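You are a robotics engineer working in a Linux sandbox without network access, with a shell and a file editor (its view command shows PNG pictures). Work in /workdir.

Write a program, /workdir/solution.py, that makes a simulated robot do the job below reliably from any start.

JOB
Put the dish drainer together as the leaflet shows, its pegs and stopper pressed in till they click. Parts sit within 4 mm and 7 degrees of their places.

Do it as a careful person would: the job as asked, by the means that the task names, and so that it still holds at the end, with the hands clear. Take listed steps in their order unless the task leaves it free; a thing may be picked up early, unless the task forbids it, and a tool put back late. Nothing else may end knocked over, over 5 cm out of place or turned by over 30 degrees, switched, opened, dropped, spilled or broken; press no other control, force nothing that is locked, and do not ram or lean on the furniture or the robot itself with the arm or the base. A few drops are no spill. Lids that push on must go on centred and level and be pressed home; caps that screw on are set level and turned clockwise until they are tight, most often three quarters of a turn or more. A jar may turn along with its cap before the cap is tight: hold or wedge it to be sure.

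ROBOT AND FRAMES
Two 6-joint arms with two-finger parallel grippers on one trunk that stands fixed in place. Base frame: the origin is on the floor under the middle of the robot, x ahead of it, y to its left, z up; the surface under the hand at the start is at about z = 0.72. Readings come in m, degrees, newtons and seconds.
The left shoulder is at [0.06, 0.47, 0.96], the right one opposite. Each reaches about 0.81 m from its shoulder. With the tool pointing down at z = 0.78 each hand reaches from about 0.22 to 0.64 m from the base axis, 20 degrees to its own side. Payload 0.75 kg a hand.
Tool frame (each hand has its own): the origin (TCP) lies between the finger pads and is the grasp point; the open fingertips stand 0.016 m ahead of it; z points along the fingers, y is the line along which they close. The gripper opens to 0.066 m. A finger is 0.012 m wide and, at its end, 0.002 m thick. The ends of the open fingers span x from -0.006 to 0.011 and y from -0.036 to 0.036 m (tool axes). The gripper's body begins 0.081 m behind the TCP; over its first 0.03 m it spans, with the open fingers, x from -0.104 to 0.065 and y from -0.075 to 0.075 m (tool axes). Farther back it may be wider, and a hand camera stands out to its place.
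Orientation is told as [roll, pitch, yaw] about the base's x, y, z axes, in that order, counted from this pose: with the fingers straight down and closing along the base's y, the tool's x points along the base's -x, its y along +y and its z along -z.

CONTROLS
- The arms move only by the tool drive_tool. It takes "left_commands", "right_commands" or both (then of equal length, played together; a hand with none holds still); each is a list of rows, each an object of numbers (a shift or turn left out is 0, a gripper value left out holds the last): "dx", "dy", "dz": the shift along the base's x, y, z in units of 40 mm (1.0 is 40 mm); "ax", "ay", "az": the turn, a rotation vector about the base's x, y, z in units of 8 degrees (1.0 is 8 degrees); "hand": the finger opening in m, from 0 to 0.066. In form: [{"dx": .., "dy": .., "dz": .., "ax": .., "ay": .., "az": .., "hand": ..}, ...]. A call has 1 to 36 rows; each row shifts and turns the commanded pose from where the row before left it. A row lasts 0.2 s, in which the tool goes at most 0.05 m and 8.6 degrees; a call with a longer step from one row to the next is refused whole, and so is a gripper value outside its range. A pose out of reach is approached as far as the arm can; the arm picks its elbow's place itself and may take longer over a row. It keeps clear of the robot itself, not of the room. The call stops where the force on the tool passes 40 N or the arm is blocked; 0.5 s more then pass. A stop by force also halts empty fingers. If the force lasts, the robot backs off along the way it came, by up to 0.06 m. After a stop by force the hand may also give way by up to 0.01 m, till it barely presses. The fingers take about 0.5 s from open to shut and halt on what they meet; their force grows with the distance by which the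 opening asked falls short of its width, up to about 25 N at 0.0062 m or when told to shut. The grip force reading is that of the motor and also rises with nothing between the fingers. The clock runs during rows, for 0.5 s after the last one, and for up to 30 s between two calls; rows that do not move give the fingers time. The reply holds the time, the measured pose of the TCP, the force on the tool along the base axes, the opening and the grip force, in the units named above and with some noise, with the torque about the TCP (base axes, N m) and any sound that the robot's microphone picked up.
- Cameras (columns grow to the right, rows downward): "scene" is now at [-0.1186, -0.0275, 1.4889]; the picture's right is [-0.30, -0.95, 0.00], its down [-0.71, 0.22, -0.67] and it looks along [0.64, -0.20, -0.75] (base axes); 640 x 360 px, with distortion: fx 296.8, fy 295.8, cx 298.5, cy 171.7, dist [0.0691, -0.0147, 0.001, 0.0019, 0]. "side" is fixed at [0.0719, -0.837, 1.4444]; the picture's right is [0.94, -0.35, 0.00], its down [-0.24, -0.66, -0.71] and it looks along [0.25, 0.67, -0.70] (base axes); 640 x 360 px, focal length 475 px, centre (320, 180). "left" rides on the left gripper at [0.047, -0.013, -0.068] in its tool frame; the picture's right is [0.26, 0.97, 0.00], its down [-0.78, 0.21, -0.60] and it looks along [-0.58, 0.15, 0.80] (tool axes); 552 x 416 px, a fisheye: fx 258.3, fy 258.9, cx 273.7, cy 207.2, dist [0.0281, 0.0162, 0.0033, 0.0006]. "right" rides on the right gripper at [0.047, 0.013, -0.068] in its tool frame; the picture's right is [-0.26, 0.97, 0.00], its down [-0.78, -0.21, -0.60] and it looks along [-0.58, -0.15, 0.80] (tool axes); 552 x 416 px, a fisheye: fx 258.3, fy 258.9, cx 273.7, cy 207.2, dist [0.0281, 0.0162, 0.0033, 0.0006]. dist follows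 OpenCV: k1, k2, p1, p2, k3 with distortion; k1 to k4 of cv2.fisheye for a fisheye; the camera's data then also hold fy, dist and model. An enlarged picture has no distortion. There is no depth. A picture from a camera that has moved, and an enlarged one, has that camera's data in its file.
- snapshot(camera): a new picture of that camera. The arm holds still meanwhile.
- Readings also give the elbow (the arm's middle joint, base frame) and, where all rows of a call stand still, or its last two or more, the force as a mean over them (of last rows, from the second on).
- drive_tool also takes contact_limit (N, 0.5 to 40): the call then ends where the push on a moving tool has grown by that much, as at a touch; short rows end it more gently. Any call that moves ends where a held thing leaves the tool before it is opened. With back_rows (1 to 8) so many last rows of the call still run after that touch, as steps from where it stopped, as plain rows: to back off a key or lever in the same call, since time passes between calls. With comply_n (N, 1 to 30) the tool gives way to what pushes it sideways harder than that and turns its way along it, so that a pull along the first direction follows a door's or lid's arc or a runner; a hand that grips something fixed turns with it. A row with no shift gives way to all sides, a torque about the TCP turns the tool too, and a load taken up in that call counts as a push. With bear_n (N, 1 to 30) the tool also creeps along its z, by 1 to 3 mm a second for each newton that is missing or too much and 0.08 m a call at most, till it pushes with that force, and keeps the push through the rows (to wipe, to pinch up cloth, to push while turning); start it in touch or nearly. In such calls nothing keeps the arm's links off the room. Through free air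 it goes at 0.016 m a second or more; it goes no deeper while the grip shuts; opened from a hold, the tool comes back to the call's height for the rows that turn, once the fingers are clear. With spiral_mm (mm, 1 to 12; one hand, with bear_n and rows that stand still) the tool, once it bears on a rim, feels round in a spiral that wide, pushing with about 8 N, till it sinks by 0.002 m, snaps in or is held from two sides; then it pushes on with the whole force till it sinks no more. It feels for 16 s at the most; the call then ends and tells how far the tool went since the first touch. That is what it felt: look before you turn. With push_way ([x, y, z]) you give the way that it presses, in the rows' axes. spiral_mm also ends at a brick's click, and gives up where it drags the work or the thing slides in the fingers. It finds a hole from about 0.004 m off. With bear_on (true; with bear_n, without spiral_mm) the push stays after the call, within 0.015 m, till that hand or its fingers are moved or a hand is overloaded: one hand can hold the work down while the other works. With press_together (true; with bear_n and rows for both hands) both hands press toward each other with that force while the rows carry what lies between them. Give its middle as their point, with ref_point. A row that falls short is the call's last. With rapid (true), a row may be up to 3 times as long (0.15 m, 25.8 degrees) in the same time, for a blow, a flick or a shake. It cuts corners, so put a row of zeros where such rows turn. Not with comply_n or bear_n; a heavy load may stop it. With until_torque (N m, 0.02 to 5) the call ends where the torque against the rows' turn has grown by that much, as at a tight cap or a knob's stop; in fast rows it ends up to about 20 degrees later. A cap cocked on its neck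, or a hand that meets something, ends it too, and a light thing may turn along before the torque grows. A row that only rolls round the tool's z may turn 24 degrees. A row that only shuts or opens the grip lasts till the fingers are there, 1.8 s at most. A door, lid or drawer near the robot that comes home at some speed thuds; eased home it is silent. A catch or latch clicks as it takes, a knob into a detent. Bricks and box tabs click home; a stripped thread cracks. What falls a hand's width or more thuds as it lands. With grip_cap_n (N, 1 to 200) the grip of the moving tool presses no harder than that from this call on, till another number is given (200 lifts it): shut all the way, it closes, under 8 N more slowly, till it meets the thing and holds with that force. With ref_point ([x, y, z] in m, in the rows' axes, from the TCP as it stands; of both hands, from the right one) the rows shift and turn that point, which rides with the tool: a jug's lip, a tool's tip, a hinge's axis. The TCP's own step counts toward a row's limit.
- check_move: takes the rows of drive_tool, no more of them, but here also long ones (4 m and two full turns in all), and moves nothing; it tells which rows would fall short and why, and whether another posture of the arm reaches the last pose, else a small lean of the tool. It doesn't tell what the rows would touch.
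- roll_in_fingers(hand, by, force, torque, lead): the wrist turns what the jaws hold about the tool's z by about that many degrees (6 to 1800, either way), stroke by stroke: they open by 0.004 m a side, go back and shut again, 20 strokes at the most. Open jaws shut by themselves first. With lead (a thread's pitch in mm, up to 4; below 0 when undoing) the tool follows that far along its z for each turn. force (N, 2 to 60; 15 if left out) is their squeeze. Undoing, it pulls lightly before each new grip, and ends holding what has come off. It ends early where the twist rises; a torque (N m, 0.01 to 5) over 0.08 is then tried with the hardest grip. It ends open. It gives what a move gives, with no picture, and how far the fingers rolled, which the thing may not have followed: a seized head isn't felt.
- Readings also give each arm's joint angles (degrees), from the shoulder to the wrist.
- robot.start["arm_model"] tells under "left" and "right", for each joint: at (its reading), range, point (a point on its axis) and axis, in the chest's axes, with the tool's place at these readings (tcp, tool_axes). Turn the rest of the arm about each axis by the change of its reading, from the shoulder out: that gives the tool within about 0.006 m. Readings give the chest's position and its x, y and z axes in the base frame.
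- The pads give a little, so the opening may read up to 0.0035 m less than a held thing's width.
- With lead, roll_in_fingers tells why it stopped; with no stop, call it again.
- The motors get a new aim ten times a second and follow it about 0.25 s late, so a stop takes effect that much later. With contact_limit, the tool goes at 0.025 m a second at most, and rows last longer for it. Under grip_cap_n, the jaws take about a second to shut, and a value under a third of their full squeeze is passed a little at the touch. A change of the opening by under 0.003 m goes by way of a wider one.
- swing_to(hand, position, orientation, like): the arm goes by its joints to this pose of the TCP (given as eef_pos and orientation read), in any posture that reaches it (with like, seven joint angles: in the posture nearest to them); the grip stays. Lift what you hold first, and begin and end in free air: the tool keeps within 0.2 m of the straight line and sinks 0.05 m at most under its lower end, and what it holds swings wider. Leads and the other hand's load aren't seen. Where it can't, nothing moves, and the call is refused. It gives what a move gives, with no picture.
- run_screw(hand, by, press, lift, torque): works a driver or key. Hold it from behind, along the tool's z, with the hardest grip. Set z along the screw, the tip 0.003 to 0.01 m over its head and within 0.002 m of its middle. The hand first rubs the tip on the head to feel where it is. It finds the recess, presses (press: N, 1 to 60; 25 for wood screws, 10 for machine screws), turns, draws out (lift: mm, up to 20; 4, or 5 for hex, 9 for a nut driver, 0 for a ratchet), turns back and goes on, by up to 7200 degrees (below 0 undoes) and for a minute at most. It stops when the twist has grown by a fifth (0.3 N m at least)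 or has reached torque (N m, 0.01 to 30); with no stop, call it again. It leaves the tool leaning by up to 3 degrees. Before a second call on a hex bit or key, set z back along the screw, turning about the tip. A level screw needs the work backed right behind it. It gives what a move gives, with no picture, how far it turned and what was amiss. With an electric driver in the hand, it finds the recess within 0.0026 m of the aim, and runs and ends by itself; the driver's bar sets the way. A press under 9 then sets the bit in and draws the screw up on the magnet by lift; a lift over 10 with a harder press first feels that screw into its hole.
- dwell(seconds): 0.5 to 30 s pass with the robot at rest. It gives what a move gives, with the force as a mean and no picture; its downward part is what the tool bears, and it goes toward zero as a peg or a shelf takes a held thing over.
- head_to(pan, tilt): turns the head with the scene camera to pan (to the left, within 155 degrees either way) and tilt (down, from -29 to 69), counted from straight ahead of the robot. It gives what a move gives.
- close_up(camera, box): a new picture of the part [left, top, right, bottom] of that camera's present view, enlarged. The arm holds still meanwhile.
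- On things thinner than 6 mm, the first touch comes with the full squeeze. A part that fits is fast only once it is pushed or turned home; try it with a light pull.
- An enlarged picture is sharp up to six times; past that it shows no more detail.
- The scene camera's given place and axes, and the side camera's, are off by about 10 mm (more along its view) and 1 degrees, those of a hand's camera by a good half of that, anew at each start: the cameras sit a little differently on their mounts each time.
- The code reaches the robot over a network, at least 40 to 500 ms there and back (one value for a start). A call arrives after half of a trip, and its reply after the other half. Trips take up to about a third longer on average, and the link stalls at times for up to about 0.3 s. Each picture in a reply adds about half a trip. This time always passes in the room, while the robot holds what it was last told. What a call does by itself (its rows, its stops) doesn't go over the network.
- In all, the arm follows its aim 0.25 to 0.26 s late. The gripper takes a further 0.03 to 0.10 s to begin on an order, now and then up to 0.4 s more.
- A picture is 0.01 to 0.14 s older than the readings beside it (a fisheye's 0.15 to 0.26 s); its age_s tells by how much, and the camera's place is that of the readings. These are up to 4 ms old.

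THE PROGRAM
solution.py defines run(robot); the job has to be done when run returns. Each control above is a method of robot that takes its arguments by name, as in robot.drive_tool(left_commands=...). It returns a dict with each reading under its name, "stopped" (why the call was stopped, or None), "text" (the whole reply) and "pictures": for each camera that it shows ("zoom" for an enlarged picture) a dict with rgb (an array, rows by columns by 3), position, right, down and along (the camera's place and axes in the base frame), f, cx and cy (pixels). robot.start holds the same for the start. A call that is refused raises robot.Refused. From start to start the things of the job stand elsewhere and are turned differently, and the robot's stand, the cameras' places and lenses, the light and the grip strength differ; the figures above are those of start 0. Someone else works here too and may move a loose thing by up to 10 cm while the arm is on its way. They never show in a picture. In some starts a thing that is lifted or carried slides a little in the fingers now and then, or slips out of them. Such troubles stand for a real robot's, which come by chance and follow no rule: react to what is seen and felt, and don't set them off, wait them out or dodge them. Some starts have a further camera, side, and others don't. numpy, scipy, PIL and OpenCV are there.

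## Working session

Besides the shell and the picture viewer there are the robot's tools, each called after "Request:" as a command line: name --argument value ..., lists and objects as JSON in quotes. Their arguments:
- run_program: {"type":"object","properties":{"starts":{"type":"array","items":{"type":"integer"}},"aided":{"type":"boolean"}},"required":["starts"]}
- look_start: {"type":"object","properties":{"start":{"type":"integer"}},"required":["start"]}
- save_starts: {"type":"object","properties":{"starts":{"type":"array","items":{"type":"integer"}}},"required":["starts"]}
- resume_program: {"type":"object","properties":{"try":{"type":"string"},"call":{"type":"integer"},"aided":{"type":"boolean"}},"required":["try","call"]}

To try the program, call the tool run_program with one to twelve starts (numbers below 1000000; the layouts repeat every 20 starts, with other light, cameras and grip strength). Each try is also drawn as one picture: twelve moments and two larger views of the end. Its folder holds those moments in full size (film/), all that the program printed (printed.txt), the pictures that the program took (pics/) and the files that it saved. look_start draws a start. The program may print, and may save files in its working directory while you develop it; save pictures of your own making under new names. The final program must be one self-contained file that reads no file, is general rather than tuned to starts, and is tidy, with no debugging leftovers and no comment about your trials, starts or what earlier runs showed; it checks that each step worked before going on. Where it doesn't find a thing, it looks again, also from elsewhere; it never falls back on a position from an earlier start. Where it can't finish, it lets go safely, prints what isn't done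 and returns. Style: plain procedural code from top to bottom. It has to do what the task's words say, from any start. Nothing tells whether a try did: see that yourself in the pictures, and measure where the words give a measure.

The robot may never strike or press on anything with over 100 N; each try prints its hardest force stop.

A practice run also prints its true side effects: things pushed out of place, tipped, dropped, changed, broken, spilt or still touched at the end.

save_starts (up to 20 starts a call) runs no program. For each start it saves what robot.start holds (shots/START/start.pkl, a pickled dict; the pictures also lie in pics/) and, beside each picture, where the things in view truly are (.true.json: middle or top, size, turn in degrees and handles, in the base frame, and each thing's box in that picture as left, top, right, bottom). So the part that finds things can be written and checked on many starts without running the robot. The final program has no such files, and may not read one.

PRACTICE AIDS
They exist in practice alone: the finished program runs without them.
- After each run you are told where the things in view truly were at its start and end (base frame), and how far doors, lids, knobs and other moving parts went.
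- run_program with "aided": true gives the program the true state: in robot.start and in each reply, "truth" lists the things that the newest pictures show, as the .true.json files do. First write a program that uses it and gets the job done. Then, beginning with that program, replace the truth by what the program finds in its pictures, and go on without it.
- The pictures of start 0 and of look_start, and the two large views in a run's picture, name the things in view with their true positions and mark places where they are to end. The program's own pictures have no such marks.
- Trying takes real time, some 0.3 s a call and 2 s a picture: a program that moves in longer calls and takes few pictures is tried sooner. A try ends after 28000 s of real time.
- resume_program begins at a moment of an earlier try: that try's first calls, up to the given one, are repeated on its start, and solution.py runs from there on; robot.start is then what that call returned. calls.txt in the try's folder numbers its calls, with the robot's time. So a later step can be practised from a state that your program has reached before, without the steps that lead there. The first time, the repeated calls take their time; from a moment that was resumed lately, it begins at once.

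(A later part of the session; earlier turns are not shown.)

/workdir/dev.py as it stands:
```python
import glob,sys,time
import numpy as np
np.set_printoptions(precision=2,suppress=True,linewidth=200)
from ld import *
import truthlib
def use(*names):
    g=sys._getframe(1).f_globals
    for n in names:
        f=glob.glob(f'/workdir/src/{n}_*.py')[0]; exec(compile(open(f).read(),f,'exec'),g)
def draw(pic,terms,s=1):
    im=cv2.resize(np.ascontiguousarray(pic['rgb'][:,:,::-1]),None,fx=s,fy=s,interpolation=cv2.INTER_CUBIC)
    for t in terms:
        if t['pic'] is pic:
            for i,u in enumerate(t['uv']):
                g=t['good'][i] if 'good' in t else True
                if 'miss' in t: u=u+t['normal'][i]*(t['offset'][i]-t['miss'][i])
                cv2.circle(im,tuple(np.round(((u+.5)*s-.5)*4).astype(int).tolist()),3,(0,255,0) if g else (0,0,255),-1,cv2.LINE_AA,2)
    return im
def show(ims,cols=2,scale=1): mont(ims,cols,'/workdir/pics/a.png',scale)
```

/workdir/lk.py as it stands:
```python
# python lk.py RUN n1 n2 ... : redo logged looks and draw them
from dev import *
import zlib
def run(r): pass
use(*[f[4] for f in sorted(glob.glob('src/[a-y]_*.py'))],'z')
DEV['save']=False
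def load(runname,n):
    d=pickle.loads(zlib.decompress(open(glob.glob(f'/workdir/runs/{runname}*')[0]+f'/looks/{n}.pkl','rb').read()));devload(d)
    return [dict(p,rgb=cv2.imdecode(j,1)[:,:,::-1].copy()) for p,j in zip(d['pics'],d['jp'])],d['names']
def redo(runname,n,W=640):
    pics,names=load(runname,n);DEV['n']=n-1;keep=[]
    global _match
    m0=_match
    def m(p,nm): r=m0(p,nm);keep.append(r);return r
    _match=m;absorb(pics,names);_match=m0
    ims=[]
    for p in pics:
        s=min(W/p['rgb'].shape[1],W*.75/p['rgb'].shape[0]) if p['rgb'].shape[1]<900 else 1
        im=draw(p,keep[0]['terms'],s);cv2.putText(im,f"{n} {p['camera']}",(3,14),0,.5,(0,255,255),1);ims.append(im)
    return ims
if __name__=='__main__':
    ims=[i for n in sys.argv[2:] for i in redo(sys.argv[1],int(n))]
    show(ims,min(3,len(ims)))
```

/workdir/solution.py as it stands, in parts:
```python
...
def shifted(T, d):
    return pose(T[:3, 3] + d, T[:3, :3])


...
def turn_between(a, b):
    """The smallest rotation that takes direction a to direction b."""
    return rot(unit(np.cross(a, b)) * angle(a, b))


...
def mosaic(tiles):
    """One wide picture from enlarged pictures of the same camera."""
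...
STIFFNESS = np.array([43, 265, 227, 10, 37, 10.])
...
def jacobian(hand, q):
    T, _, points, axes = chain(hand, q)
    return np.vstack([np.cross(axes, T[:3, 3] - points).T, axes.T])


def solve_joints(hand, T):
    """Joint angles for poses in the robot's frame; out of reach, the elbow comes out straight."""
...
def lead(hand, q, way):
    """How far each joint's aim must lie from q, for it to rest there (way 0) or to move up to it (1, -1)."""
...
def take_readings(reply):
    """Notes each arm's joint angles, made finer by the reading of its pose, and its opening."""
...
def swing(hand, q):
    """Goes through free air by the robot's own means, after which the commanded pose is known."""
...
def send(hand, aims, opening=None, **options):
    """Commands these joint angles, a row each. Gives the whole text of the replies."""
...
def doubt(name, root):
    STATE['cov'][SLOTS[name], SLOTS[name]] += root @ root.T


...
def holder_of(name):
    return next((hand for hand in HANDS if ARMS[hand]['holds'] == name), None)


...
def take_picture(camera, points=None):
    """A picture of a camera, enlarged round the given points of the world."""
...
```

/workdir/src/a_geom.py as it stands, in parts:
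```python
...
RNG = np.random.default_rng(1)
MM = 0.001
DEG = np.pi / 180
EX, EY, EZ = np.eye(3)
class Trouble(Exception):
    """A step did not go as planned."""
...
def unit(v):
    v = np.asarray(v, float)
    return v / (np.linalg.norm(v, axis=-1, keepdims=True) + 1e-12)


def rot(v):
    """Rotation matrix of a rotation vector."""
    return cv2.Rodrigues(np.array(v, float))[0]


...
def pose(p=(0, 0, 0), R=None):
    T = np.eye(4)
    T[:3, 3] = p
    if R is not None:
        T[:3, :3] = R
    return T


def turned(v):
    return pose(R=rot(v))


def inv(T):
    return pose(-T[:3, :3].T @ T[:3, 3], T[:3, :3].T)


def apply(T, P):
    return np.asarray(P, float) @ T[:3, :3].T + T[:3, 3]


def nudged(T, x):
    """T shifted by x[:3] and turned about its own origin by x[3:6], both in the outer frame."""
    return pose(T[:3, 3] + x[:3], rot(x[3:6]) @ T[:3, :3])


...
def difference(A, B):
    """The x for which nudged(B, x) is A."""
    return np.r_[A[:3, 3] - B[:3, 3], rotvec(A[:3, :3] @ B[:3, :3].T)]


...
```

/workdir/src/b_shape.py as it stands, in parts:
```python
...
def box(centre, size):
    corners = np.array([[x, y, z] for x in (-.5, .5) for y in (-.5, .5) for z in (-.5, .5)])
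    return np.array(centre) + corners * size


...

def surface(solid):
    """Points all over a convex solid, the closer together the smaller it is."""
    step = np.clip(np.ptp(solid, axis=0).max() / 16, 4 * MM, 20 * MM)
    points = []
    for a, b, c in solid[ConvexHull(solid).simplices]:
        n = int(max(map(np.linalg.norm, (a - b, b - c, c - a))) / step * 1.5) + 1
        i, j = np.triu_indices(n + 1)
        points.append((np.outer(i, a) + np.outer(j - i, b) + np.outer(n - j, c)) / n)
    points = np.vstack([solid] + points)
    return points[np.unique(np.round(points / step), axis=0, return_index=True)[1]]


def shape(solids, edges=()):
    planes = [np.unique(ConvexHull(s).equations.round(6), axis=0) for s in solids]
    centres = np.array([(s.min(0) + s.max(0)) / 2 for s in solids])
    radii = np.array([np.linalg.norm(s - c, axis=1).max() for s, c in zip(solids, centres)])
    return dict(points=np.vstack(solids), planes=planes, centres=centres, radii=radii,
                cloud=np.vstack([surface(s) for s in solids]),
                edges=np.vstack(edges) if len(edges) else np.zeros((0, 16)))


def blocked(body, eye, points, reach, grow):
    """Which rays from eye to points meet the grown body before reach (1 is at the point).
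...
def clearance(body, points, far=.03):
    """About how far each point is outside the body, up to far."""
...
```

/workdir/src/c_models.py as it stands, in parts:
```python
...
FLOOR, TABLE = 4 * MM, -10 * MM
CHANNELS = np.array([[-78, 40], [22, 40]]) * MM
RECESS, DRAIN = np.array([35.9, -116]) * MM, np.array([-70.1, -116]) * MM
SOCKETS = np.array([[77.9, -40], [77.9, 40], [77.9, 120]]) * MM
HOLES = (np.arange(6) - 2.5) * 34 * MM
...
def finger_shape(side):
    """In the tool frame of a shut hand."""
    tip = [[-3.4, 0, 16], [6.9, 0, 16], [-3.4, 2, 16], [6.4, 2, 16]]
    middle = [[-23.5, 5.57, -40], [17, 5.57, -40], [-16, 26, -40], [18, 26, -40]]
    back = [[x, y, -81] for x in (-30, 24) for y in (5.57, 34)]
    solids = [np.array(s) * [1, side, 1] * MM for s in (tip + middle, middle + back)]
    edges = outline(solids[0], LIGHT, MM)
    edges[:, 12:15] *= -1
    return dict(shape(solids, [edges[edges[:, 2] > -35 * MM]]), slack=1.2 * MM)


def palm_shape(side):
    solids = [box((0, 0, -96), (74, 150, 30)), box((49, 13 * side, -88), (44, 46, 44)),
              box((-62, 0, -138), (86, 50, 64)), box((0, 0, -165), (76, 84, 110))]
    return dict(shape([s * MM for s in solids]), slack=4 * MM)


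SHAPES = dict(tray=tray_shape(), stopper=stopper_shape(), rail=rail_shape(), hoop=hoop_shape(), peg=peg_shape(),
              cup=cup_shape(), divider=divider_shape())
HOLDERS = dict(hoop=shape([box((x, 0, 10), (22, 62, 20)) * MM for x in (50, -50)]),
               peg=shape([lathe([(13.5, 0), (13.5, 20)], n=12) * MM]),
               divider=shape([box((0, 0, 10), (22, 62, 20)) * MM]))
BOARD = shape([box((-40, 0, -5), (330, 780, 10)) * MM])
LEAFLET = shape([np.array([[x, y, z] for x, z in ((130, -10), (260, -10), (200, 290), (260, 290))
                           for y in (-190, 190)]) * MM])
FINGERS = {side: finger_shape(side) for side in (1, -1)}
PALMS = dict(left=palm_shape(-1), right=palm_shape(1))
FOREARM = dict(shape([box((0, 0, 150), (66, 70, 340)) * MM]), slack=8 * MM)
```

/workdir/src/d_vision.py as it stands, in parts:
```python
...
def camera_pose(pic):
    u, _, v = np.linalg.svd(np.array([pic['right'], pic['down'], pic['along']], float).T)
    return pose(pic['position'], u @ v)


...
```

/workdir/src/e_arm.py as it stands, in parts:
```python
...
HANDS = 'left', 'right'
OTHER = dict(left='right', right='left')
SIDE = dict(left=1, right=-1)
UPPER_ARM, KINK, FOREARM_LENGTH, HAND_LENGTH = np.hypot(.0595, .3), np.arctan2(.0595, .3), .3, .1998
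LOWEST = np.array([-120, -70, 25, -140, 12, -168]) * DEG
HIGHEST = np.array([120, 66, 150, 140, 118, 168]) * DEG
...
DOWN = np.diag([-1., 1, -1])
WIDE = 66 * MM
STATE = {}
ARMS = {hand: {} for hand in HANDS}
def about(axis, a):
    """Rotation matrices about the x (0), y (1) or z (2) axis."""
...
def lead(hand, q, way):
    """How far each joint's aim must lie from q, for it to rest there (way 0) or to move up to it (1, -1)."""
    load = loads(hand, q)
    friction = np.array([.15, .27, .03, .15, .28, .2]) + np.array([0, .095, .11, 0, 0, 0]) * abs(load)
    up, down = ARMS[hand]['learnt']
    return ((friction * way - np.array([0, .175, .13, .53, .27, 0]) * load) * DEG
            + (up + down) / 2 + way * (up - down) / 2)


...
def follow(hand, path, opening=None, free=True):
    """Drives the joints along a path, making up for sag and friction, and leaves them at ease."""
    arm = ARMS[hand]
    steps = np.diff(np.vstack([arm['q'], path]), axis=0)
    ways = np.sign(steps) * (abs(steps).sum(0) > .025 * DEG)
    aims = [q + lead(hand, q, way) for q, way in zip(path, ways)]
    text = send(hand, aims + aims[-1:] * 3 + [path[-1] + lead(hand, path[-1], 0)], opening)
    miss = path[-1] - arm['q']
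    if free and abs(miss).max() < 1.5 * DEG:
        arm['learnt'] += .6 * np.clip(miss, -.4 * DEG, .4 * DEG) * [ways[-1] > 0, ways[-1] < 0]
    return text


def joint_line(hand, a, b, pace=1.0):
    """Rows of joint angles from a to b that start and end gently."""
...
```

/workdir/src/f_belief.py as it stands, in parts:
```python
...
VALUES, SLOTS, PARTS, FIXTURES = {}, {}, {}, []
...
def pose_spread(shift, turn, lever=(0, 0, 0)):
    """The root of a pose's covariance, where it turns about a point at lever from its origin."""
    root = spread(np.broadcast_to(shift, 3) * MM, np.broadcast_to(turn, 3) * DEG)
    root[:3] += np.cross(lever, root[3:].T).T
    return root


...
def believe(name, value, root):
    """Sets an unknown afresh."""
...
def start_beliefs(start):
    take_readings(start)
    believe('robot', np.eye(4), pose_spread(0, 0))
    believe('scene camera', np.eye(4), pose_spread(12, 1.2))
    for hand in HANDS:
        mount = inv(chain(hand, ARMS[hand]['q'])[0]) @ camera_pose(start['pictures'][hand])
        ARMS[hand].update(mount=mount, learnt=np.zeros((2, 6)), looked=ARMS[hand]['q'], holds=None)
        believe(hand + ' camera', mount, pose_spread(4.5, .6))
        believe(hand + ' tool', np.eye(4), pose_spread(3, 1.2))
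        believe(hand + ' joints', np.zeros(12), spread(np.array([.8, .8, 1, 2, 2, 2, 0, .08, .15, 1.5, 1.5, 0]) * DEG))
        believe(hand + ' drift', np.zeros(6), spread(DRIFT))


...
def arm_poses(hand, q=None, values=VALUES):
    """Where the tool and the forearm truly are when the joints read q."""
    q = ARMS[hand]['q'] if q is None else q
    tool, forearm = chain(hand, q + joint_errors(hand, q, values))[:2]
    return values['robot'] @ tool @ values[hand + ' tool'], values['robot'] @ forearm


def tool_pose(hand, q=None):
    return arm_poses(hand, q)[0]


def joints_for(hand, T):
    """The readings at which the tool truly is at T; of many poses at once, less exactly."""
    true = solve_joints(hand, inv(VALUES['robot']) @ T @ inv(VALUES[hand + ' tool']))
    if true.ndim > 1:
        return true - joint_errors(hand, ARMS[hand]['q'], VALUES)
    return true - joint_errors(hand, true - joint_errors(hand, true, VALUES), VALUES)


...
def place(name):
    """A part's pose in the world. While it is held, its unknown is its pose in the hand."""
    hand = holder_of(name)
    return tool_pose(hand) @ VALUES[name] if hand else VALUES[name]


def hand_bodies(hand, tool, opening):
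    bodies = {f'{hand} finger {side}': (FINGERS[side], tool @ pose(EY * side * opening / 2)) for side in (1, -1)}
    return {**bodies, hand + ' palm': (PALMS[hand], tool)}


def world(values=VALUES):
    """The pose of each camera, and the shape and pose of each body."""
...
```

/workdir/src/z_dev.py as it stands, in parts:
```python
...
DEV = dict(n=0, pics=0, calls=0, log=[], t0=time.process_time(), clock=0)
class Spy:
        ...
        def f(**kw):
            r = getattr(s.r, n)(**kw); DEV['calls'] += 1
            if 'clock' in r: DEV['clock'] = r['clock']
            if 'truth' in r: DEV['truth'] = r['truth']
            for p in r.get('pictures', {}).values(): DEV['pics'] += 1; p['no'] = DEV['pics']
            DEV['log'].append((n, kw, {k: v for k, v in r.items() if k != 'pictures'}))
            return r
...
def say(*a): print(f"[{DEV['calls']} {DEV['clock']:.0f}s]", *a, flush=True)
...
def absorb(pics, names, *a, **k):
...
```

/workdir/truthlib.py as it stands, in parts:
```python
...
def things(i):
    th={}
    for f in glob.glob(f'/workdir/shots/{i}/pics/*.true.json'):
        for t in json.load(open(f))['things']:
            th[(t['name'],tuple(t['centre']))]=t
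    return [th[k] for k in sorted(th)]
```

```bash
cd /workdir
python - <<'E'
s=open('src/b_shape.py').read()
s=s.replace('''def surface(solid):
    """Points all over a convex solid, the closer together the smaller it is."""
    step = np.clip(np.ptp(solid, axis=0).max() / 16, 4 * MM, 20 * MM)
    points = []
    for a, b, c in solid[ConvexHull(solid).simplices]:
        n = int(max(map(np.linalg.norm, (a - b, b - c, c - a))) / step * 1.5) + 1
        i, j = np.triu_indices(n + 1)
        points.append((np.outer(i, a) + np.outer(j - i, b) + np.outer(n - j, c)) / n)
    points = np.vstack([solid] + points)
    return points[np.unique(np.round(points / step), axis=0, return_index=True)[1]]


def shape(solids, edges=()):''','''def surface(solids, step):
    """Points about a step apart all over some convex solids."""
    points = list(solids)
    for solid in solids:
        for a, b, c in solid[ConvexHull(solid).simplices]:
            n = int(np.linalg.norm([a - b, b - c, c - a], axis=1).max() / step) + 1
            i, j = np.triu_indices(n + 1)
            points.append((np.outer(i, a) + np.outer(j - i, b) + np.outer(n - j, c)) / n)
    points = np.vstack(points)
    return points[np.unique(np.round(points / step).astype(int) @ [1, 1000, 1000000], return_index=True)[1]]


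def shape(solids, edges=(), step=5 * MM):''')
s=s.replace("cloud=np.vstack([surface(s) for s in solids]),","cloud=surface(solids, step),")
open('src/b_shape.py','w').write(s)
s=open('src/c_models.py').read()
s=s.replace("shape([s * MM for s in solids]), slack=4 * MM)","shape([s * MM for s in solids], step=20 * MM), slack=4 * MM)")
s=s.replace("(330, 780, 10)) * MM])","(330, 780, 10)) * MM], step=.1)").replace("for y in (-190, 190)]) * MM])","for y in (-190, 190)]) * MM], step=.1)")
s=s.replace("(66, 70, 340)) * MM])","(66, 70, 340)) * MM], step=30 * MM)").replace("> -35 * MM]]), slack","> -35 * MM]], 8 * MM), slack")
s=s.replace("""FINGERS = {""","""SURROUNDINGS = shape([box((0, 0, -60), (700, 1500, 100)) * MM, box((0, 0, 0), (220, 320, 2 * FLOOR / MM)) * MM,
                      BOARD['points'], LEAFLET['points']], step=.5)
FINGERS = {""")
open('src/c_models.py','w').write(s)
s=open('src/e_arm.py').read()
s=s.replace("friction = np.array([.15, .27, .03, .15, .28, .2]) + np.array([0, .095, .11, 0, 0, 0]) * abs(load)","friction = np.array([.18, .52, .02, .15, .19, .17]) + np.array([0, .08, .1, .4, .2, 0]) * abs(load)")
s=s.replace("np.array([0, .175, .13, .53, .27, 0]) * load","np.array([0, .175, .12, .6, .28, 0]) * load").replace("+= .6 * np.clip","+= .25 * np.clip")
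s=s.replace("""    ways = np.sign(steps) * (abs(steps).sum(0) > .025 * DEG)
""","""    ways = np.sign(steps) * (abs(steps).sum(0) > .05 * DEG)
""")
s=s.replace("""    if free and abs(miss).max() < 1.5 * DEG:
        arm['learnt'] += .25 * np.clip(miss, -.4 * DEG, .4 * DEG) * [ways[-1] > 0, ways[-1] < 0]""","""    if free and abs(miss).max() < 1.5 * DEG:
        arm['learnt'] += .25 * np.clip(miss, -.4 * DEG, .4 * DEG) * [ways[-1] > 0, ways[-1] < 0]""")
open('src/e_arm.py','w').write(s)
s=open('src/f_belief.py').read()
s=s.replace("[.8, .8, 1, 2, 2, 2, 0, .08, .15, 1.5, 1.5, 0]","[1.2, 1, 1.2, 3, 2.5, 2.5, 0, .08, .15, 1.5, 1.5, 0]")
open('src/f_belief.py','w').write(s)
E
cat > src/h_plan.py <<'E'


# ---------------------------------------------------------------- ways to hold the parts

def grips(point, closing, approach, depth, width, gap, cost):
    """The two grips, with the hand either way round, whose pads meet point at depth along the tool's z."""
    rows = []
    for y in (unit(closing), -unit(closing)):
        R = np.c_[np.cross(y, approach), y, approach]
        T = pose(np.array(point) * MM - R @ [1 * MM, 0, depth * MM], R)
        rows.append(dict(T=T, point=np.array(point) * MM, width=width * MM,
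                         opening=min((width + 2 * gap) * MM, WIDE), cost=cost))
    return rows


def leaning(axis, tilt):
    return rot(np.multiply(axis, tilt * DEG)) @ -EZ


def round_grips(places, tilts):
    rows = []
    for a in np.arange(24) * 15 * DEG:
        across = about(2, a) @ EY
        for height, width, gap, depth, cost in places:
            for tilt in tilts:
                rows += grips((0, 0, height), across, leaning(across, tilt), depth, width, gap, cost + (tilt / 45) ** 2)
    return rows


def all_grips(kind):
    rows = []
    if kind == 'stopper':
        rows = round_grips([(19, 14.8, 8, 9, 0)], (0, 12, 24, 36)) + round_grips([(21, 15, 8, 11, .5)], (48, 60, 72, 84))
    if kind == 'peg':
        rows = round_grips([(112, 13.9, 8, 4, 0)], (0, 15, 30, 40, 50, 60, 75, 90))
        rows += round_grips([(z, 11.6, 8, 4, .6) for z in (92, 72)], (40, 50, 60, 75, 90))
        rows += round_grips([(50, 11.6, 8, 4, .6)], (60, 90, 120))
    if kind == 'rail':
        for y in range(-90, 91, 15):
            for tilt in range(-50, 51, 10):
                rows += grips((0, y, 12.5 + abs(tilt) / 14), EX, leaning(EX, tilt), 16, 24, 8,
                              (y / 45) ** 2 + (tilt / 40) ** 2)
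    if kind == 'hoop':
        for roll in range(-50, 51, 10):
            for pitch in range(-50, 51, 10):
                approach = rot(EX * roll * DEG) @ leaning(EY, pitch)
                for x in (-12, 0, 12):
                    rows += grips((x, 0, 95), np.cross(approach, EX), approach, 7, 5, 8,
                                  (roll / 35) ** 2 + (pitch / 35) ** 2 + (x / 20) ** 2)
    if kind == 'cup':
        for tilt in range(-60, 61, 10):
            cost = (tilt / 40) ** 2
            for x in (-30, -15, 0, 15, 30):
                rows += grips((x, 0, 76), EY, leaning(EY, tilt), 16, 56, 5, cost + (x / 30) ** 2)
            for side in (1, -1):
                for x in (-25, 25):
                    rows += grips((x, 26.65 * side, 80), EY, leaning(EY, tilt), 16, 2.7, 7, cost + 1.5)
                rows += grips((48.65 * side, 0, 82), EX, leaning(EX, tilt), 16, 2.7, 7, cost + 2.5)
    if kind == 'divider':
        for tilt in range(-70, 71, 10):
            for y in (-12, 0, 12):
                rows += grips((0, y, 98 + abs(tilt) / 20), EX, leaning(EX, tilt), 16, 2.7, 8,
                              (tilt / 40) ** 2 + (y / 25) ** 2)
            rows += grips((0, 0, 88), EY, leaning(EY, tilt), 14, 49, 7, (tilt / 40) ** 2 + 2.5)
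    return [g for g in rows if clearance(PALMS['left'], apply(inv(g['T']), SHAPES[kind]['cloud'])).min() > 4 * MM]


GRIPS = {kind: all_grips(kind) for kind in SHAPES if kind != 'tray'}
ROUND = 'stopper', 'peg'
BACK = 45 * MM


def alike(kind, T):
    """The poses in which a part looks the same as at T."""
    n = 24 if kind in ROUND else 2
    return np.array([T @ turned(EZ * 2 * np.pi * k / n) for k in range(n)])


def backed(T, distance):
    return T @ pose(-EZ * distance)


def raised(T, height):
    return pose(EZ * height) @ T


# ---------------------------------------------------------------- keeping clear of things

def cloud_of(bodies):
    return np.vstack([apply(T, body['cloud']) for body, T in bodies])


def obstacles(*left_out):
    """Points on all bodies but the large flat ones and those whose names begin with the given words."""
    bodies = world()[1]
    return cloud_of(b for name, b in bodies.items() if not f'{name} '.startswith(tuple(f'{w} ' for w in ('board', *left_out))))


def gap_between(bodies, cloud, far=.03):
    """The least distance from these bodies to a cloud of points, the table, the board and the leaflet."""
    gap = far
    for body, T in bodies:
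        middle = apply(T, body['centres'].mean(0))
        radius = (np.linalg.norm(body['centres'] - body['centres'].mean(0), axis=1) + body['radii']).max()
        near = cloud[((cloud - middle) ** 2).sum(1) < (radius + far) ** 2]
        if len(near):
            gap = min(gap, clearance(body, apply(inv(T), near), far).min())
    corners = np.vstack([apply(T, body['points'][::len(body['points']) // 40 + 1]) for body, T in bodies])
    return min(gap, clearance(SURROUNDINGS, corners, far).min())


def hand_gap(hand, tool, opening, cloud):
    """How much room a hand has at a pose; its body needs more than its fingers."""
    *fingers, palm = hand_bodies(hand, tool, opening).values()
    gap = gap_between([palm], cloud) - 4 * MM
    return gap if gap < 0 else min(gap, gap_between(fingers, cloud))


def strain(hand, tools):
    """A cost that grows near the joints' limits and is endless beyond them."""
    q = joints_for(hand, tools)
    room = np.minimum(q - LOWEST, (HIGHEST - q)) / (np.array([20, 15, 22, 50, 20, 25]) * DEG)
    return np.where(room.min(-1) < 0, np.inf, 2 * (np.clip(1 - room, 0, 1) ** 2).sum(-1) + .03 * q[..., 5] ** 2)


def station(hand, held, poses, rise, cloud):
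    """A place where a part is taken or left: the cost of each grip in each of its poses there."""
    tools = np.asarray(poses)[None] @ np.array([g['T'] for g in held])[:, None]
    cost = strain(hand, tools) + .3 * (strain(hand, raised(tools, rise)) + strain(hand, backed(tools, BACK)))
    return dict(hand=hand, grips=held, poses=poses, tools=tools, cost=cost, rise=rise, cloud=cloud, checked={})


def crowding(place_, g, k):
    tool, grip = place_['tools'][g, k], place_['grips'][g]
    key = (tool * 1e4).round().astype(int).tobytes(), grip['opening']
    if key not in place_['checked']:
        gap = np.inf
        for T in (tool, backed(tool, BACK / 2), backed(tool, BACK), raised(tool, place_['rise'])):
            if gap > MM:
                gap = min(gap, hand_gap(place_['hand'], T, grip['opening'], place_['cloud']))
        place_['checked'][key] = max(0, 6 * MM / gap - 1) * .7 if gap > MM else np.inf
    return place_['checked'][key]


def best_pose(place_, g):
    """The cost and the index of the best pose for one grip at a station."""
    best = np.inf, 0
    for k in np.argsort(place_['cost'][g]):
        if place_['cost'][g, k] >= best[0]:
            break
        best = min(best, (place_['cost'][g, k] + crowding(place_, g, k), k))
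    return best


def best_grips(stations, most=1, limit=30.0):
    """The cheapest grips that work at all these stations, as (cost, index)."""
    own = np.array([g['cost'] for g in stations[0]['grips']])
    bound = own + sum(s['cost'].min(1) for s in stations)
    found = []
    for g in np.argsort(bound):
        if bound[g] >= (found[most - 1][0] if len(found) >= most else limit):
            break
        cost = own[g]
        for s in stations:
            cost += best_pose(s, g)[0] if cost < limit else 0
        if cost < limit:
            found = sorted(found + [(cost, g)])
    return found[:most]


def moving_bodies(hand, q, opening):
    tool, forearm = arm_poses(hand, q)
    bodies = [*hand_bodies(hand, tool, opening).values(), (FOREARM, forearm)]
    name = ARMS[hand]['holds']
    return bodies + ([(SHAPES[PARTS[name]['kind']], tool @ VALUES[name])] if name else [])


def find_path(hand, goal, opening):
    """Joint angles by way of which the arm gets to goal without touching anything."""
    start, cloud = ARMS[hand]['q'], obstacles(hand, ARMS[hand]['holds'])
    ends = [(tool_pose(hand, q)[:3, 3], gap_between(moving_bodies(hand, q, opening), cloud)) for q in (start, goal)]

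    def is_free(a, b):
        n = int(abs((b - a) * [3, 3, 2, 1, 1.3, .7]).max() / (4 * DEG)) + 2
        for t in RNG.permutation(n) + 1:
            bodies = moving_bodies(hand, a + (b - a) * t / n, opening)
            need = min([22 * MM] + [gap - 1.5 * MM + .12 * np.linalg.norm(bodies[2][1][:3, 3] - p) for p, gap in ends])
            if gap_between(bodies, cloud) < need:
                return False
        return True

    def lifted(q, height):
        """Straight up, or else by the shoulder and the elbow."""
        straight = joints_for(hand, raised(tool_pose(hand, q), height))
        fits = ((straight > LOWEST) & (straight < HIGHEST)).all() and abs(straight - q).max() < 1
        return straight if fits else q + height * np.array([0, -2.6, 1.2, 0, .6, 0])

    routes = [[]] + [[lifted((start + goal) / 2, h)] for h in (.04, .08)]
    routes += [[lifted(start, a), lifted(goal, b)] for a, b in
               sorted(((a, b) for a in (0, .04, .08, .13, .19) for b in (0, .04, .08, .13, .19)), key=sum)[1:]]
    for _ in range(150):
        vias = [lifted(q, RNG.uniform(0, .2)) for q in (start, goal)]
        routes.append([vias[0], np.mean(vias, 0) + RNG.normal([0, -15, 10, 0, 0, 0], 15) * DEG, vias[1]])
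    for vias in routes:
        points = [start, *(np.clip(q, LOWEST, HIGHEST) for q in vias), goal]
        if all(is_free(a, b) for a, b in zip(points, points[1:])):
            return points
    raise Trouble(f'no free way for the {hand} arm')


def travel(hand, goal, opening=None):
    """Takes the tool to a pose, round whatever is in the way."""
    points = find_path(hand, joints_for(hand, goal), max(opening or 0, ARMS[hand]['opening']))
    pace = .8 if ARMS[hand]['holds'] else 1.2
    follow(hand, np.vstack([joint_line(hand, a, b, pace) for a, b in zip(points, points[1:])
                            if abs(a - b).max() > 1e-4]), opening)


def straight_line(hand, start, goal, step):
    d = difference(goal, start)
    n = int(max(np.linalg.norm(d[:3]), np.linalg.norm(d[3:]) * .12) / step) + 1
    path = np.array([joints_for(hand, nudged(start, d * (k + 1) / n)) for k in range(n)])
    if (path[:, 2] < KINK + 3 * DEG).any() or abs(np.diff(np.vstack([joints_for(hand, start), path]), axis=0)).max() > .4:
        raise Trouble(f'the {hand} arm cannot reach there')
    return path


def glide(hand, goal, step=8 * MM, **options):
    """Takes the tool to a pose in a straight line."""
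    return follow(hand, straight_line(hand, tool_pose(hand), goal, step), **options)


def rest_pose(hand):
    return VALUES['robot'] @ pose([.33, .6 * SIDE[hand], 1.05], DOWN)


def park(hand):
    if np.linalg.norm(difference(tool_pose(hand), rest_pose(hand))[:3]) > .04:
        travel(hand, rest_pose(hand), None if ARMS[hand]['holds'] else WIDE)


def busy_space(hand, tools):
    """Points on an arm at the poses that it is about to take."""
    return cloud_of(body for T in tools for body in moving_bodies(hand, joints_for(hand, T), WIDE))


def make_way(hand, tools):
    """Parks the other arm if it is near these poses of this one."""
    other = OTHER[hand]
    bodies, cloud = moving_bodies(other, ARMS[other]['q'], WIDE), busy_space(hand, tools)
    if min(clearance(body, apply(inv(T), cloud), .08).min() for body, T in bodies) < .07:
        park(other)


def watch(hand, points, tool):
    """Puts this hand's camera where it sees the points from the side, while the other hand works at tool."""
    other, middle = OTHER[hand], points.mean(0)
    busy, cloud = busy_space(other, [tool, raised(tool, .05), tool_pose(other)]), obstacles(*HANDS, ARMS[other]['holds'])
    screens = [b for name, b in world()[1].items() if name.split()[0] not in HANDS and name != ARMS[other]['holds']]
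    screens += moving_bodies(other, joints_for(other, tool), ARMS[other]['opening'])[:4]
    head = world()[0]['scene'][:3, 3]
    tools = [tool_pose(hand)]
    for heading in np.arange(0, 360, 15) * DEG:
        for slope in np.array([30, 42, 55]) * DEG:
            for roll in np.arange(4) * 90 * DEG:
                R = about(2, heading) @ about(1, np.pi / 2 + slope) @ about(2, roll)
                tools += [pose(middle - R[:, 2] * d, R) @ inv(VALUES[hand + ' camera']) for d in (.27, .34, .42)]
    tools = np.array(tools)
    cameras = tools @ VALUES[hand + ' camera']
    sight = middle - cameras[:, :3, 3]
    cost = (strain(hand, tools) + 4 * (unit(sight) @ unit(middle - head)) ** 2 + 4 * np.linalg.norm(sight, axis=1)
            + 30 * (1 - (unit(sight) * cameras[:, :3, 2]).sum(1)) ** 1.5 + 1.0 * (np.arange(len(tools)) > 0))
    best = np.inf, None
    for k in np.argsort(cost):
        if cost[k] >= best[0]:
            break
        bodies = moving_bodies(hand, joints_for(hand, tools[k]), WIDE)
        if gap_between(bodies, cloud) < .028 or min(clearance(b, apply(inv(T), busy), .08).min() for b, T in bodies) < .07:
            continue
        hidden = sum(blocked(b, apply(inv(T), cameras[k, :3, 3]), apply(inv(T), points), .98, MM)
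                     for b, T in screens + bodies[:2])
        best = min(best, (cost[k] + 5 * (hidden > 0).mean(), k))
    if best[1] is None:
        park(hand)
    elif best[1]:
        travel(hand, tools[best[1]], WIDE)
    return best[1] is not None
E
cat > simstart.py <<'E'
# offline world from truth, for planner tests
from dev import *
def run(r): pass
use(*[f[4] for f in sorted(glob.glob('src/[a-y]_*.py'))],'z')
KIND={'bamboo rail':('rail',12),'plate hoop':('hoop',49),'glass peg':('peg',62),'cup divider':('divider',56),'cutlery cup':('cup',47.5),'drain stopper':('stopper',14.4)}
def offline(i):
    s=pickle.load(open(f'shots/{i}/start.pkl','rb'));th=truthlib.things(i)
    for d in (VALUES,SLOTS,PARTS,STATE): d.clear()
    FIXTURES.clear();start_beliefs(s);STATE['head']=camera_pose(s['pictures']['scene'])
    B=np.add([t['centre'] for t in th if t['name']=='cup divider'][0],[.05,.245,0]);B[2]=.73
    VALUES['robot']=pose(-B)
    for h in HANDS: ARMS[h]['q']=joints_for(h,rest_pose(h))
    for t in th:
        if t['name'] in KIND:
            k,z=KIND[t['name']];n=f"{k} {sum(p['kind']==k for p in PARTS.values())+1}"
            R=about(2,t['yaw']*DEG+(np.pi/2 if k in('rail','divider','cup') else 0))
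            if t['tilt']>20: R=R@about(0,t['tilt']*DEG)
            T=pose(t['centre']-B,R)@pose([0,0,-z*MM]);PARTS[n]=dict(kind=k,known=True);believe(n,T,pose_spread(1,1))
            if k in HOLDERS: FIXTURES.append((HOLDERS[k],T))
    return B
E
cat > t.py <<'E'
exec(open('simstart.py').read())
print({k:len(v) for k,v in GRIPS.items()})
def goals():
    yield 'stopper',pose([*DRAIN,.006])
    for c in CHANNELS[::-1]: yield 'rail',pose([*c,FLOOR])
    for y in HOLES: yield 'hoop',pose([-.028,.04+y,.01])
    for c in SOCKETS[::-1]: yield 'peg',pose([*c,.005])
    yield 'cup',pose([*RECESS,FLOOR])
    yield 'divider',pose([*RECESS,FLOOR+.003])
for i in map(int,sys.argv[1:]):
    B=offline(i);done=set();out='';t0=time.time()
    for kind,G in goals():
        best=(99,None,None,None);pl={}
        for h in HANDS:
            for n in PARTS:
                if PARTS[n]['kind']==kind and n not in done:
                    cl=obstacles(*HANDS,n);b=station(h,GRIPS[kind],alike(kind,G),.03,cl)
                    a=station(h,GRIPS[kind],[place(n)],.03,cl);r=best_grips([a,b],1,min(30,best[0]))
                    if r: best=(r[0][0],h,n,r[0][1])
                    last=n
            if best[1] is None: pl[h]=[round(float(x[0]),1) for x in best_grips([b])]
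        n=best[2] or last;done.add(n);VALUES[n]=G
        out+=f" {kind[0]}:{best[1][0]}{best[0]:.1f}" if best[1] else f" {kind}:--{pl['left']}{pl['right']}"
    print(i,B[:2],out,f'{time.time()-t0:.0f}s',flush=True)
E
(python t.py 0 1 2 3 4 5 6 7 8 9 > o1.txt 2>&1 &  python t.py 10 11 12 13 14 15 16 17 18 19 > o2.txt 2>&1; wait); cat o1.txt o2.txt
```

```text
{'stopper': 384, 'rail': 264, 'hoop': 726, 'peg': 1008, 'cup': 284, 'divider': 120}
0 [ 0.43 -0.08]  s:r1.0 r:r1.3 r:r1.5 h:l1.4 h:l0.8 h:l0.5 h:l0.3 h:l0.2 h:l0.1 p:r1.0 p:r0.2 p:r0.2 c:r0.0 d:r0.1 4s
1 [0.48 0.02]  s:r0.4 r:l1.2 r:l1.4 h:l0.5 h:l0.3 h:l0.2 h:l0.1 h:l0.1 h:l0.1 peg:--[0.1][] p:r2.6 p:r0.7 c:r0.1 d:r0.2 3s
2 [ 0.54 -0.03]  stopper:--[][0.1] r:l5.0 r:r1.4 h:l1.9 h:l1.3 h:l0.8 h:l0.5 h:l0.5 h:l0.5 peg:--[0.5][] p:r3.3 p:r0.9 c:r0.4 d:r0.5 4s
3 [0.54 0.07]  stopper:--[1.6][0.6] r:l1.6 r:r4.0 h:l0.5 h:l0.3 h:l0.2 h:l0.1 h:l0.1 h:l0.2 peg:--[0.1][] peg:--[0.4][] p:r4.1 c:r1.4 d:r2.1 4s
4 [0.54 0.07]  s:r0.7 r:l1.6 r:l1.1 h:l0.5 h:l0.3 h:l0.2 h:l0.1 h:l0.1 h:l0.2 peg:--[0.1][] peg:--[0.4][] p:r4.1 c:r1.4 d:r2.1 4s
5 [0.54 0.02]  s:r0.2 r:l2.8 r:l1.9 h:l0.9 h:l0.6 h:l0.3 h:l0.2 h:l0.2 h:l0.3 peg:--[0.4][] peg:--[0.8][] p:r1.9 c:r0.6 d:r1.0 3s
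6 [0.54 0.02]  s:r0.2 r:l2.7 r:l1.8 h:l0.9 h:l0.6 h:l0.3 h:l0.2 h:l0.2 h:l0.3 peg:--[0.4][] peg:--[0.8][] p:r1.9 c:r0.6 d:r1.0 4s
7 [ 0.48 -0.08]  stopper:--[][0.1] r:r1.4 r:r0.7 h:l2.4 h:l1.4 h:l0.8 h:l0.5 h:l0.4 h:l0.3 p:r2.3 p:r0.5 p:r0.1 c:r0.1 d:r0.1 4s
8 [0.48 0.02]  s:r0.5 r:l1.1 r:r1.4 h:l0.5 h:l0.3 h:l0.2 h:l0.1 h:l0.1 h:l0.1 peg:--[0.1][] p:r2.6 p:r0.7 c:r0.3 d:r0.2 3s
9 [0.48 0.02]  s:r0.2 r:l1.1 r:l0.5 h:l0.5 h:l0.3 h:l0.2 h:l0.1 h:l0.1 h:l0.1 peg:--[0.1][] p:r2.6 p:r0.7 c:r0.1 d:r0.2 4s
{'stopper': 384, 'rail': 264, 'hoop': 726, 'peg': 1008, 'cup': 284, 'divider': 120}
10 [0.54 0.02]  s:r4.4 r:l2.8 r:r2.3 h:l0.9 h:l0.6 h:l0.3 h:l0.2 h:l0.2 h:l0.3 peg:--[0.4][] peg:--[0.8][] p:r1.9 c:r0.6 d:r1.0 3s
11 [0.48 0.02]  s:r0.1 r:l1.2 r:r1.4 h:l0.5 h:l0.3 h:l0.2 h:l0.1 h:l0.1 h:l0.1 peg:--[0.1][] p:r2.6 p:r0.7 c:r0.2 d:r0.2 4s
12 [0.59 0.02]  stopper:--[][0.6] rail:--[][] r:l1.2 h:l1.9 h:l1.2 h:l0.9 h:l0.5 h:l0.6 h:l0.9 peg:--[0.8][] peg:--[4.3][] peg:--[][] c:r5.3 d:r4.7 3s
13 [0.48 0.02]  s:r0.4 r:l1.2 r:l1.2 h:l0.5 h:l0.3 h:l0.2 h:l0.1 h:l0.1 h:l0.1 peg:--[0.1][] p:r2.6 p:r0.7 c:r2.1 d:r0.2 4s
14 [ 0.59 -0.03]  s:r0.5 rail:--[][] r:r3.5 h:l3.9 h:l2.2 h:l1.5 h:l1.1 h:l1.1 h:l1.2 peg:--[1.7][] peg:--[][] p:r2.3 c:r0.7 d:r3.0 3s
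15 [0.48 0.02]  s:r4.7 r:l1.2 r:r1.4 h:l0.5 h:l0.3 h:l0.2 h:l0.1 h:l0.1 h:l0.1 peg:--[0.1][] p:r2.6 p:r0.7 c:r0.2 d:r0.2 4s
16 [0.43 0.07]  stopper:--[0.7][0.1] r:l0.6 r:l0.7 h:l0.1 h:l0.1 h:l0.1 h:l0.1 h:l0.1 h:l0.1 peg:--[0.0][] p:r3.1 p:r0.7 c:r0.1 d:r0.1 4s
17 [ 0.48 -0.03]  s:r0.3 r:l2.4 r:r1.9 h:l1.2 h:l0.6 h:l0.3 h:l0.2 h:l0.2 h:l0.2 peg:--[0.4][] p:r1.0 p:r0.6 c:r0.1 d:r0.1 5s
18 [0.48 0.07]  s:r0.3 r:l0.8 r:l0.6 h:l0.2 h:l0.2 h:l0.1 h:l0.1 h:l0.1 h:l0.1 peg:--[0.1][] peg:--[0.1][] p:r1.5 c:r0.7 d:r0.7 4s
19 [0.43 0.07]  s:r0.4 r:l1.0 r:l1.1 h:l0.1 h:l0.1 h:l0.1 h:l0.1 h:l0.1 h:l0.1 peg:--[0.0][] p:r3.1 p:r0.7 c:r0.2 d:r0.1 3s
```

```bash
cd /workdir && cat > src/i_act.py <<'E'


# ---------------------------------------------------------------- handling the parts

# For each kind of part: how far it goes down from its first touch, how far it must come up out
# of its holder, and the points on its lower end that have to find their way in.
FITS = dict(stopper=dict(depth=7 * MM, lift=25 * MM, feet=[[0, 0, 0]]),
            rail=dict(depth=13.5 * MM - FLOOR, lift=25 * MM, feet=[[0, .11, 0], [0, -.11, 0]]),
            hoop=dict(depth=17 * MM, lift=32 * MM, feet=[[.05, 0, 0], [-.05, 0, 0]]),
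            peg=dict(depth=20 * MM, lift=32 * MM, feet=[[0, 0, 0]]),
            cup=dict(depth=18.9 * MM - FLOOR, lift=25 * MM, feet=[[.05, 0, 0], [-.05, 0, 0]]),
            divider=dict(depth=92 * MM, lift=32 * MM, feet=[[0, .024, 0], [0, -.024, 0]]))


def kind_of(name):
    return PARTS[name]['kind']


def corners(name, margin=0.0, T=None):
    """The corners of a box round a part."""
    points = SHAPES[kind_of(name)]['points']
    return apply(place(name) if T is None else T,
                 box((points.min(0) + points.max(0)) / 2, np.ptp(points, axis=0) + 2 * margin))


def part_spread(name, shift, turn, point=None):
    """Doubt about a part's pose, in the frame of its unknown; a round part's spin doesn't matter."""
    T = VALUES[name]
    point = SHAPES[kind_of(name)]['points'].mean(0) if point is None else point
    turns = np.broadcast_to(turn, 3) * [1, 1, kind_of(name) not in ROUND]
    return np.kron(np.eye(2), T[:3, :3]) @ pose_spread(shift, turns, point)


def nearest_alike(kind, goal, T):
    """That pose of a part at its goal which is turned most nearly as T is."""
    if kind in ROUND:
        return pose(goal[:3, 3], turn_between(T[:3, 2], goal[:3, 2]) @ T[:3, :3])
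    return max(alike(kind, goal), key=lambda U: U[:3, 0] @ T[:3, 0])


def set_fingers(hand, opening):
    rows = [dict(hand=float(opening))] + [dict(dz=0.0)] * 2
    return take_readings(STATE['robot'].drive_tool(**{hand + '_commands': rows}))


def peck(hand, goal, way, distance, step=2 * MM, free=True):
    """Goes to a pose from some distance along way, so that every joint takes up its play before the end."""
    start = shifted(goal, way * distance)
    path = straight_line(hand, start, goal, step)
    change = path[-1] - joints_for(hand, start)
    slack = np.where(change > 0, 1, -1) * np.maximum(.35 * DEG - abs(change), 0)
    first = joints_for(hand, start) - slack
    clear = joints_for(hand, shifted(tool_pose(hand), way * max(0, (start - tool_pose(hand))[:3, 3] @ way)))
    path = path - np.outer(np.clip(1 - np.arange(1, len(path) + 1) / (.5 * len(path)), 0, 1), slack)
    return follow(hand, np.vstack([(ARMS[hand]['q'] + clear) / 2, clear, first, first, path]), free=free)


def see_part(name, cameras, also=(), margin=25 * MM, points=None):
    """Looks at a part; if it isn't quite where it should be, with more doubt about it."""
    pics = [take_picture(camera, corners(name, margin) if points is None else points) for camera in cameras]
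    hand = holder_of(name)
    for shift, turn in ((0, 0), (2.5, 5), (6, 10)):
        doubt(name, part_spread(name, shift, turn, ARMS[hand]['grip']['point'] if hand else None))
        if name in absorb(pics, [*also, name]):
            return
    raise Trouble(f'the {name} is not where it was')


def check_held(hand):
    arm = ARMS[hand]
    if not -5 * MM < arm['opening'] - arm['grip']['width'] < 3 * MM or arm['opening'] < .8 * MM:
        raise Trouble(f"the {arm['holds']} is not in the {hand} hand")


def pick_up(hand, name, grip):
    def target():
        return place(name) @ grip['T']

    make_way(hand, [target(), backed(target(), BACK)])
    travel(hand, backed(target(), BACK), grip['opening'])
    see_part(name, [hand, 'scene'])
    glide(hand, backed(target(), 22 * MM))
    see_part(name, [hand])
    for _ in range(3):
        peck(hand, target(), -target()[:3, 2], 20 * MM, 4 * MM)
        see_part(name, [hand])
        miss = difference(inv(target()) @ tool_pose(hand), np.eye(4))
        say('grasp miss', miss[:3] / MM, miss[3:] / DEG)
        if np.linalg.norm(miss[:3]) < 2 * MM and np.linalg.norm(miss[3:]) < 2 * DEG:
            break
    in_hand = inv(tool_pose(hand)) @ place(name)
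    r = set_fingers(hand, 0)
    say('closed', ARMS[hand]['opening'], grip['width'], r[hand + '_finger_force'])
    ARMS[hand].update(holds=name, grip=grip)
    VALUES[name] = shifted(in_hand, -EY * apply(in_hand, grip['point'])[1])
    believe(name, VALUES[name], part_spread(name, 1, 2.5, grip['point']))
    check_held(hand)
    glide(hand, raised(tool_pose(hand), FITS[kind_of(name)]['lift']), 4 * MM)
    check_held(hand)


def offset(name, goal):
    """How far each foot of a part is from where it would be at the goal."""
    feet, T = FITS[kind_of(name)]['feet'], place(name)
    return apply(T, feet) - apply(nearest_alike(kind_of(name), goal, T), feet)


def let_go(hand):
    arm = ARMS[hand]
    name, T = arm['holds'], place(arm['holds'])
    set_fingers(hand, arm['grip']['opening'])
    arm['holds'] = None
    VALUES[name] = T
    believe(name, T, part_spread(name, 1.2, 2))
    glide(hand, backed(tool_pose(hand), BACK), 6 * MM)


def push(hand, goal, force, rows=6):
    """Bears down with about this force while the tool is aimed at goal."""
    q0, q = ARMS[hand]['q'], joints_for(hand, goal)
    extra = jacobian(hand, q)[2] * -force / STIFFNESS
    way = np.sign(q - q0 + extra) * (abs(q - q0 + extra) > .1 * DEG)
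    aims = [q0 + (q - q0 + extra) * t + lead(hand, q, way) for t in np.arange(1, rows + 1) / rows]
    text = send(hand, aims + aims[-1:] * 2)
    say('push', force, [l for l in text.split('\n') if hand + '_contact' in l or 'sound' in l.lower() or 'click' in l.lower() or 'hear' in l.lower()], difference(tool_pose(hand), goal) / np.r_[[MM] * 3, [DEG] * 3])
    send(hand, [ARMS[hand]['q'] + lead(hand, ARMS[hand]['q'], 0)] * 2)
    return text


def insert(hand, name, goal, partners):
    kind = kind_of(name)
    depth, feet = FITS[kind]['depth'], FITS[kind]['feet']

    def tool_at(height):
        return raised(nearest_alike(kind, goal, place(name)), height) @ inv(VALUES[name])

    def have_a_look():
        check_held(hand)
        mouth = apply(raised(goal, depth), feet)
        points = np.vstack([corners(name, 8 * MM)] + [box(p, (.06, .06, .02)) for p in mouth])
        see_part(name, cameras, partners, points=points)
        say('offset', (offset(name, goal) - [0, 0, depth]).ravel() / MM, 'tilt', place(name)[:2, 2] / DEG)

    hover = raised(goal, depth + 15 * MM) @ inv(VALUES[name])
    spots = np.vstack([apply(raised(goal, depth + 4 * MM), feet) + d for d in box((0, 0, 0), (.02, .02, .004))])
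    cameras = [hand, 'scene'] + [OTHER[hand]] * watch(OTHER[hand], spots, hover)
    travel(hand, hover)
    doubt(name, part_spread(name, .7, 1.5, ARMS[hand]['grip']['point']))
    have_a_look()
    peck(hand, tool_at(depth + 4 * MM), EZ, 8 * MM)
    for attempt in range(12):
        if attempt % 3 == 0:
            doubt(name, part_spread(name, .2, .5, ARMS[hand]['grip']['point']))
            have_a_look()
        text = peck(hand, tool_at(depth - 5 * MM), EZ, 11 * MM, 1.5 * MM, False)
        say('peck', (offset(name, goal) - [0, 0, depth]).ravel() / MM, 'tilt', place(name)[:2, 2] / DEG, text.split('\n')[-1][:80])
        if offset(name, goal)[:, 2].max() < depth - 3 * MM:
            break
        if attempt % 3 == 2:
            doubt(name, part_spread(name, .2, .5, ARMS[hand]['grip']['point']))
            have_a_look()
            glide(hand, raised(tool_pose(hand), 5 * MM), 2 * MM)
    doubt(name, part_spread(name, .2, .5, ARMS[hand]['grip']['point']))
    have_a_look()
    text = glide(hand, tool_at(-2 * MM), 2.5 * MM, free=False)
    say('down', offset(name, goal).ravel() / MM, text.split('\n')[-1][:80])
    for force in (6, 12, 20) if kind in ROUND else (3,):
        text = push(hand, tool_at(-MM), force)
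        say('after', offset(name, goal).ravel() / MM)
        if 'click' in text:
            break
    doubt(name, part_spread(name, 1, 1, ARMS[hand]['grip']['point']))
    have_a_look()
    let_go(hand)
    see_part(name, cameras, partners)
    say('END', name, offset(name, goal).ravel() / MM, 'tilt', place(name)[:2, 2] / DEG)
E
cat > exp3.py <<'E'


def survey_picture():
    view = STATE['robot'].start['pictures']['scene']
    spots = [(int(view['cx']) - 262 + 125 * i, int(view['cy']) - 118 + 78 * j) for j in range(3) for i in range(4)]
    tiles = [STATE['robot'].close_up(camera='scene', box=[l, t, l + 149, t + 84])['pictures']['zoom'] for l, t in spots]
    return dict(mosaic(tiles), camera='scene')


def calibrate(hand):
    s = SIDE[hand]
    for p, yaw, tilt, w in (((-.12, .17, .17), 0, 0, 66), ((-.1, .12, .16), 40, 20, 40), ((-.03, .12, .17), -50, 25, 18)):
        travel(hand, pose(np.multiply(p, [1, s, 1]), about(2, -50 * s * DEG) @ about(1, -tilt * DEG) @ about(2, yaw * s * DEG) @ DOWN), w * MM)
        pic = take_picture(hand)
        absorb([pic], [hand + ' finger 1', hand + ' finger -1'])
        absorb([pic], ['tray'])
    park(hand)


KIND = {'bamboo rail': ('rail', 12), 'plate hoop': ('hoop', 49), 'glass peg': ('peg', 62), 'cup divider': ('divider', 56), 'cutlery cup': ('cup', 47.5), 'drain stopper': ('stopper', 14.4)}


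def run(robot):
    STATE['robot'] = robot
    start_beliefs(robot.start)
    for hand in HANDS:
        swing(hand, solve_joints(hand, pose([.33, .6 * SIDE[hand], 1.05], DOWN)))
    robot.head_to(pan=-3, tilt=52)
    m = survey_picture()
    STATE['head'] = camera_pose(m)
    th = {(t['name'], tuple(t['centre'])): t for t in DEV['truth'] + robot.start['truth']}.values()
    B = np.add([t['centre'] for t in th if t['name'] == 'cup divider'][0], [.05, .245, 0]); B[2] = .73
    believe('robot', pose(-B), pose_spread((8, 8, 2), (.15, .15, .5)))
    absorb([m], ['tray'])
    del m
    for t in th:
        if t['name'] in KIND:
            k, z = KIND[t['name']]; n = f"{k} {sum(p['kind'] == k for p in PARTS.values()) + 1}"
            T = pose(t['centre'] - B, about(2, t['yaw'] * DEG + (np.pi / 2 if k in ('rail', 'divider', 'cup') else 0))) @ pose([0, 0, -z * MM])
            PARTS[n] = dict(kind=k, known=True); VALUES[n] = T; believe(n, T, part_spread(n, 1, 2))
            if k in HOLDERS: FIXTURES.append((HOLDERS[k], T))
    for hand in HANDS:
        calibrate(hand)
    done = []
    def goals():
        yield 'stopper', pose([*DRAIN, .006]), ['tray']
        for c in CHANNELS[::-1]: yield 'rail', pose([*c, FLOOR]), ['tray']
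        rails = [n for n in done if 'rail' in n]
        for y in HOLES[:2]: yield 'hoop', pose(np.mean([apply(nearest_alike('rail', place(n), np.eye(4)), [0, y, .007]) for n in rails], 0)), ['tray'] + rails
        for c in SOCKETS[1::-1]: yield 'peg', pose([*c, .005]), ['tray']
        yield 'cup', pose([*RECESS, FLOOR]), ['tray']
        yield 'divider', place('cup 1') @ pose([0, 0, .003]), ['tray', 'cup 1']
    for kind, G, partners in goals():
        best = (30, None)
        for h in HANDS:
            for n in PARTS:
                if kind_of(n) == kind and n not in done:
                    cl = obstacles(*HANDS, n); b = station(h, GRIPS[kind], alike(kind, G), FITS[kind]['depth'] + .015, cl)
                    r = best_grips([station(h, GRIPS[kind], [place(n)], .03, cl), b], 1, best[0])
                    if r: best = (r[0][0], h, n, GRIPS[kind][r[0][1]], b['poses'][best_pose(b, r[0][1])[1]])
        cost, h, n, g, G = best
        say('=====', n, h, round(cost, 2), g['point'], g['T'][:3, 2])
        try:
            pick_up(h, n, g)
            insert(h, n, G, partners)
        except Trouble as e:
            say('TROUBLE', e)
            if ARMS[h]['holds']: let_go(h)
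        done.append(n)
        say([(t['centre'] - B) / MM for t in DEV['truth'] if KIND.get(t['name'], [0])[0] == kind and np.linalg.norm((t['centre'] - B - G[:3, 3])[:2]) < .03])
    for h in HANDS: park(h)
E
cat src/[a-i]_*.py exp3.py src/z_dev.py > solution.py
```

```text
(no output)
```

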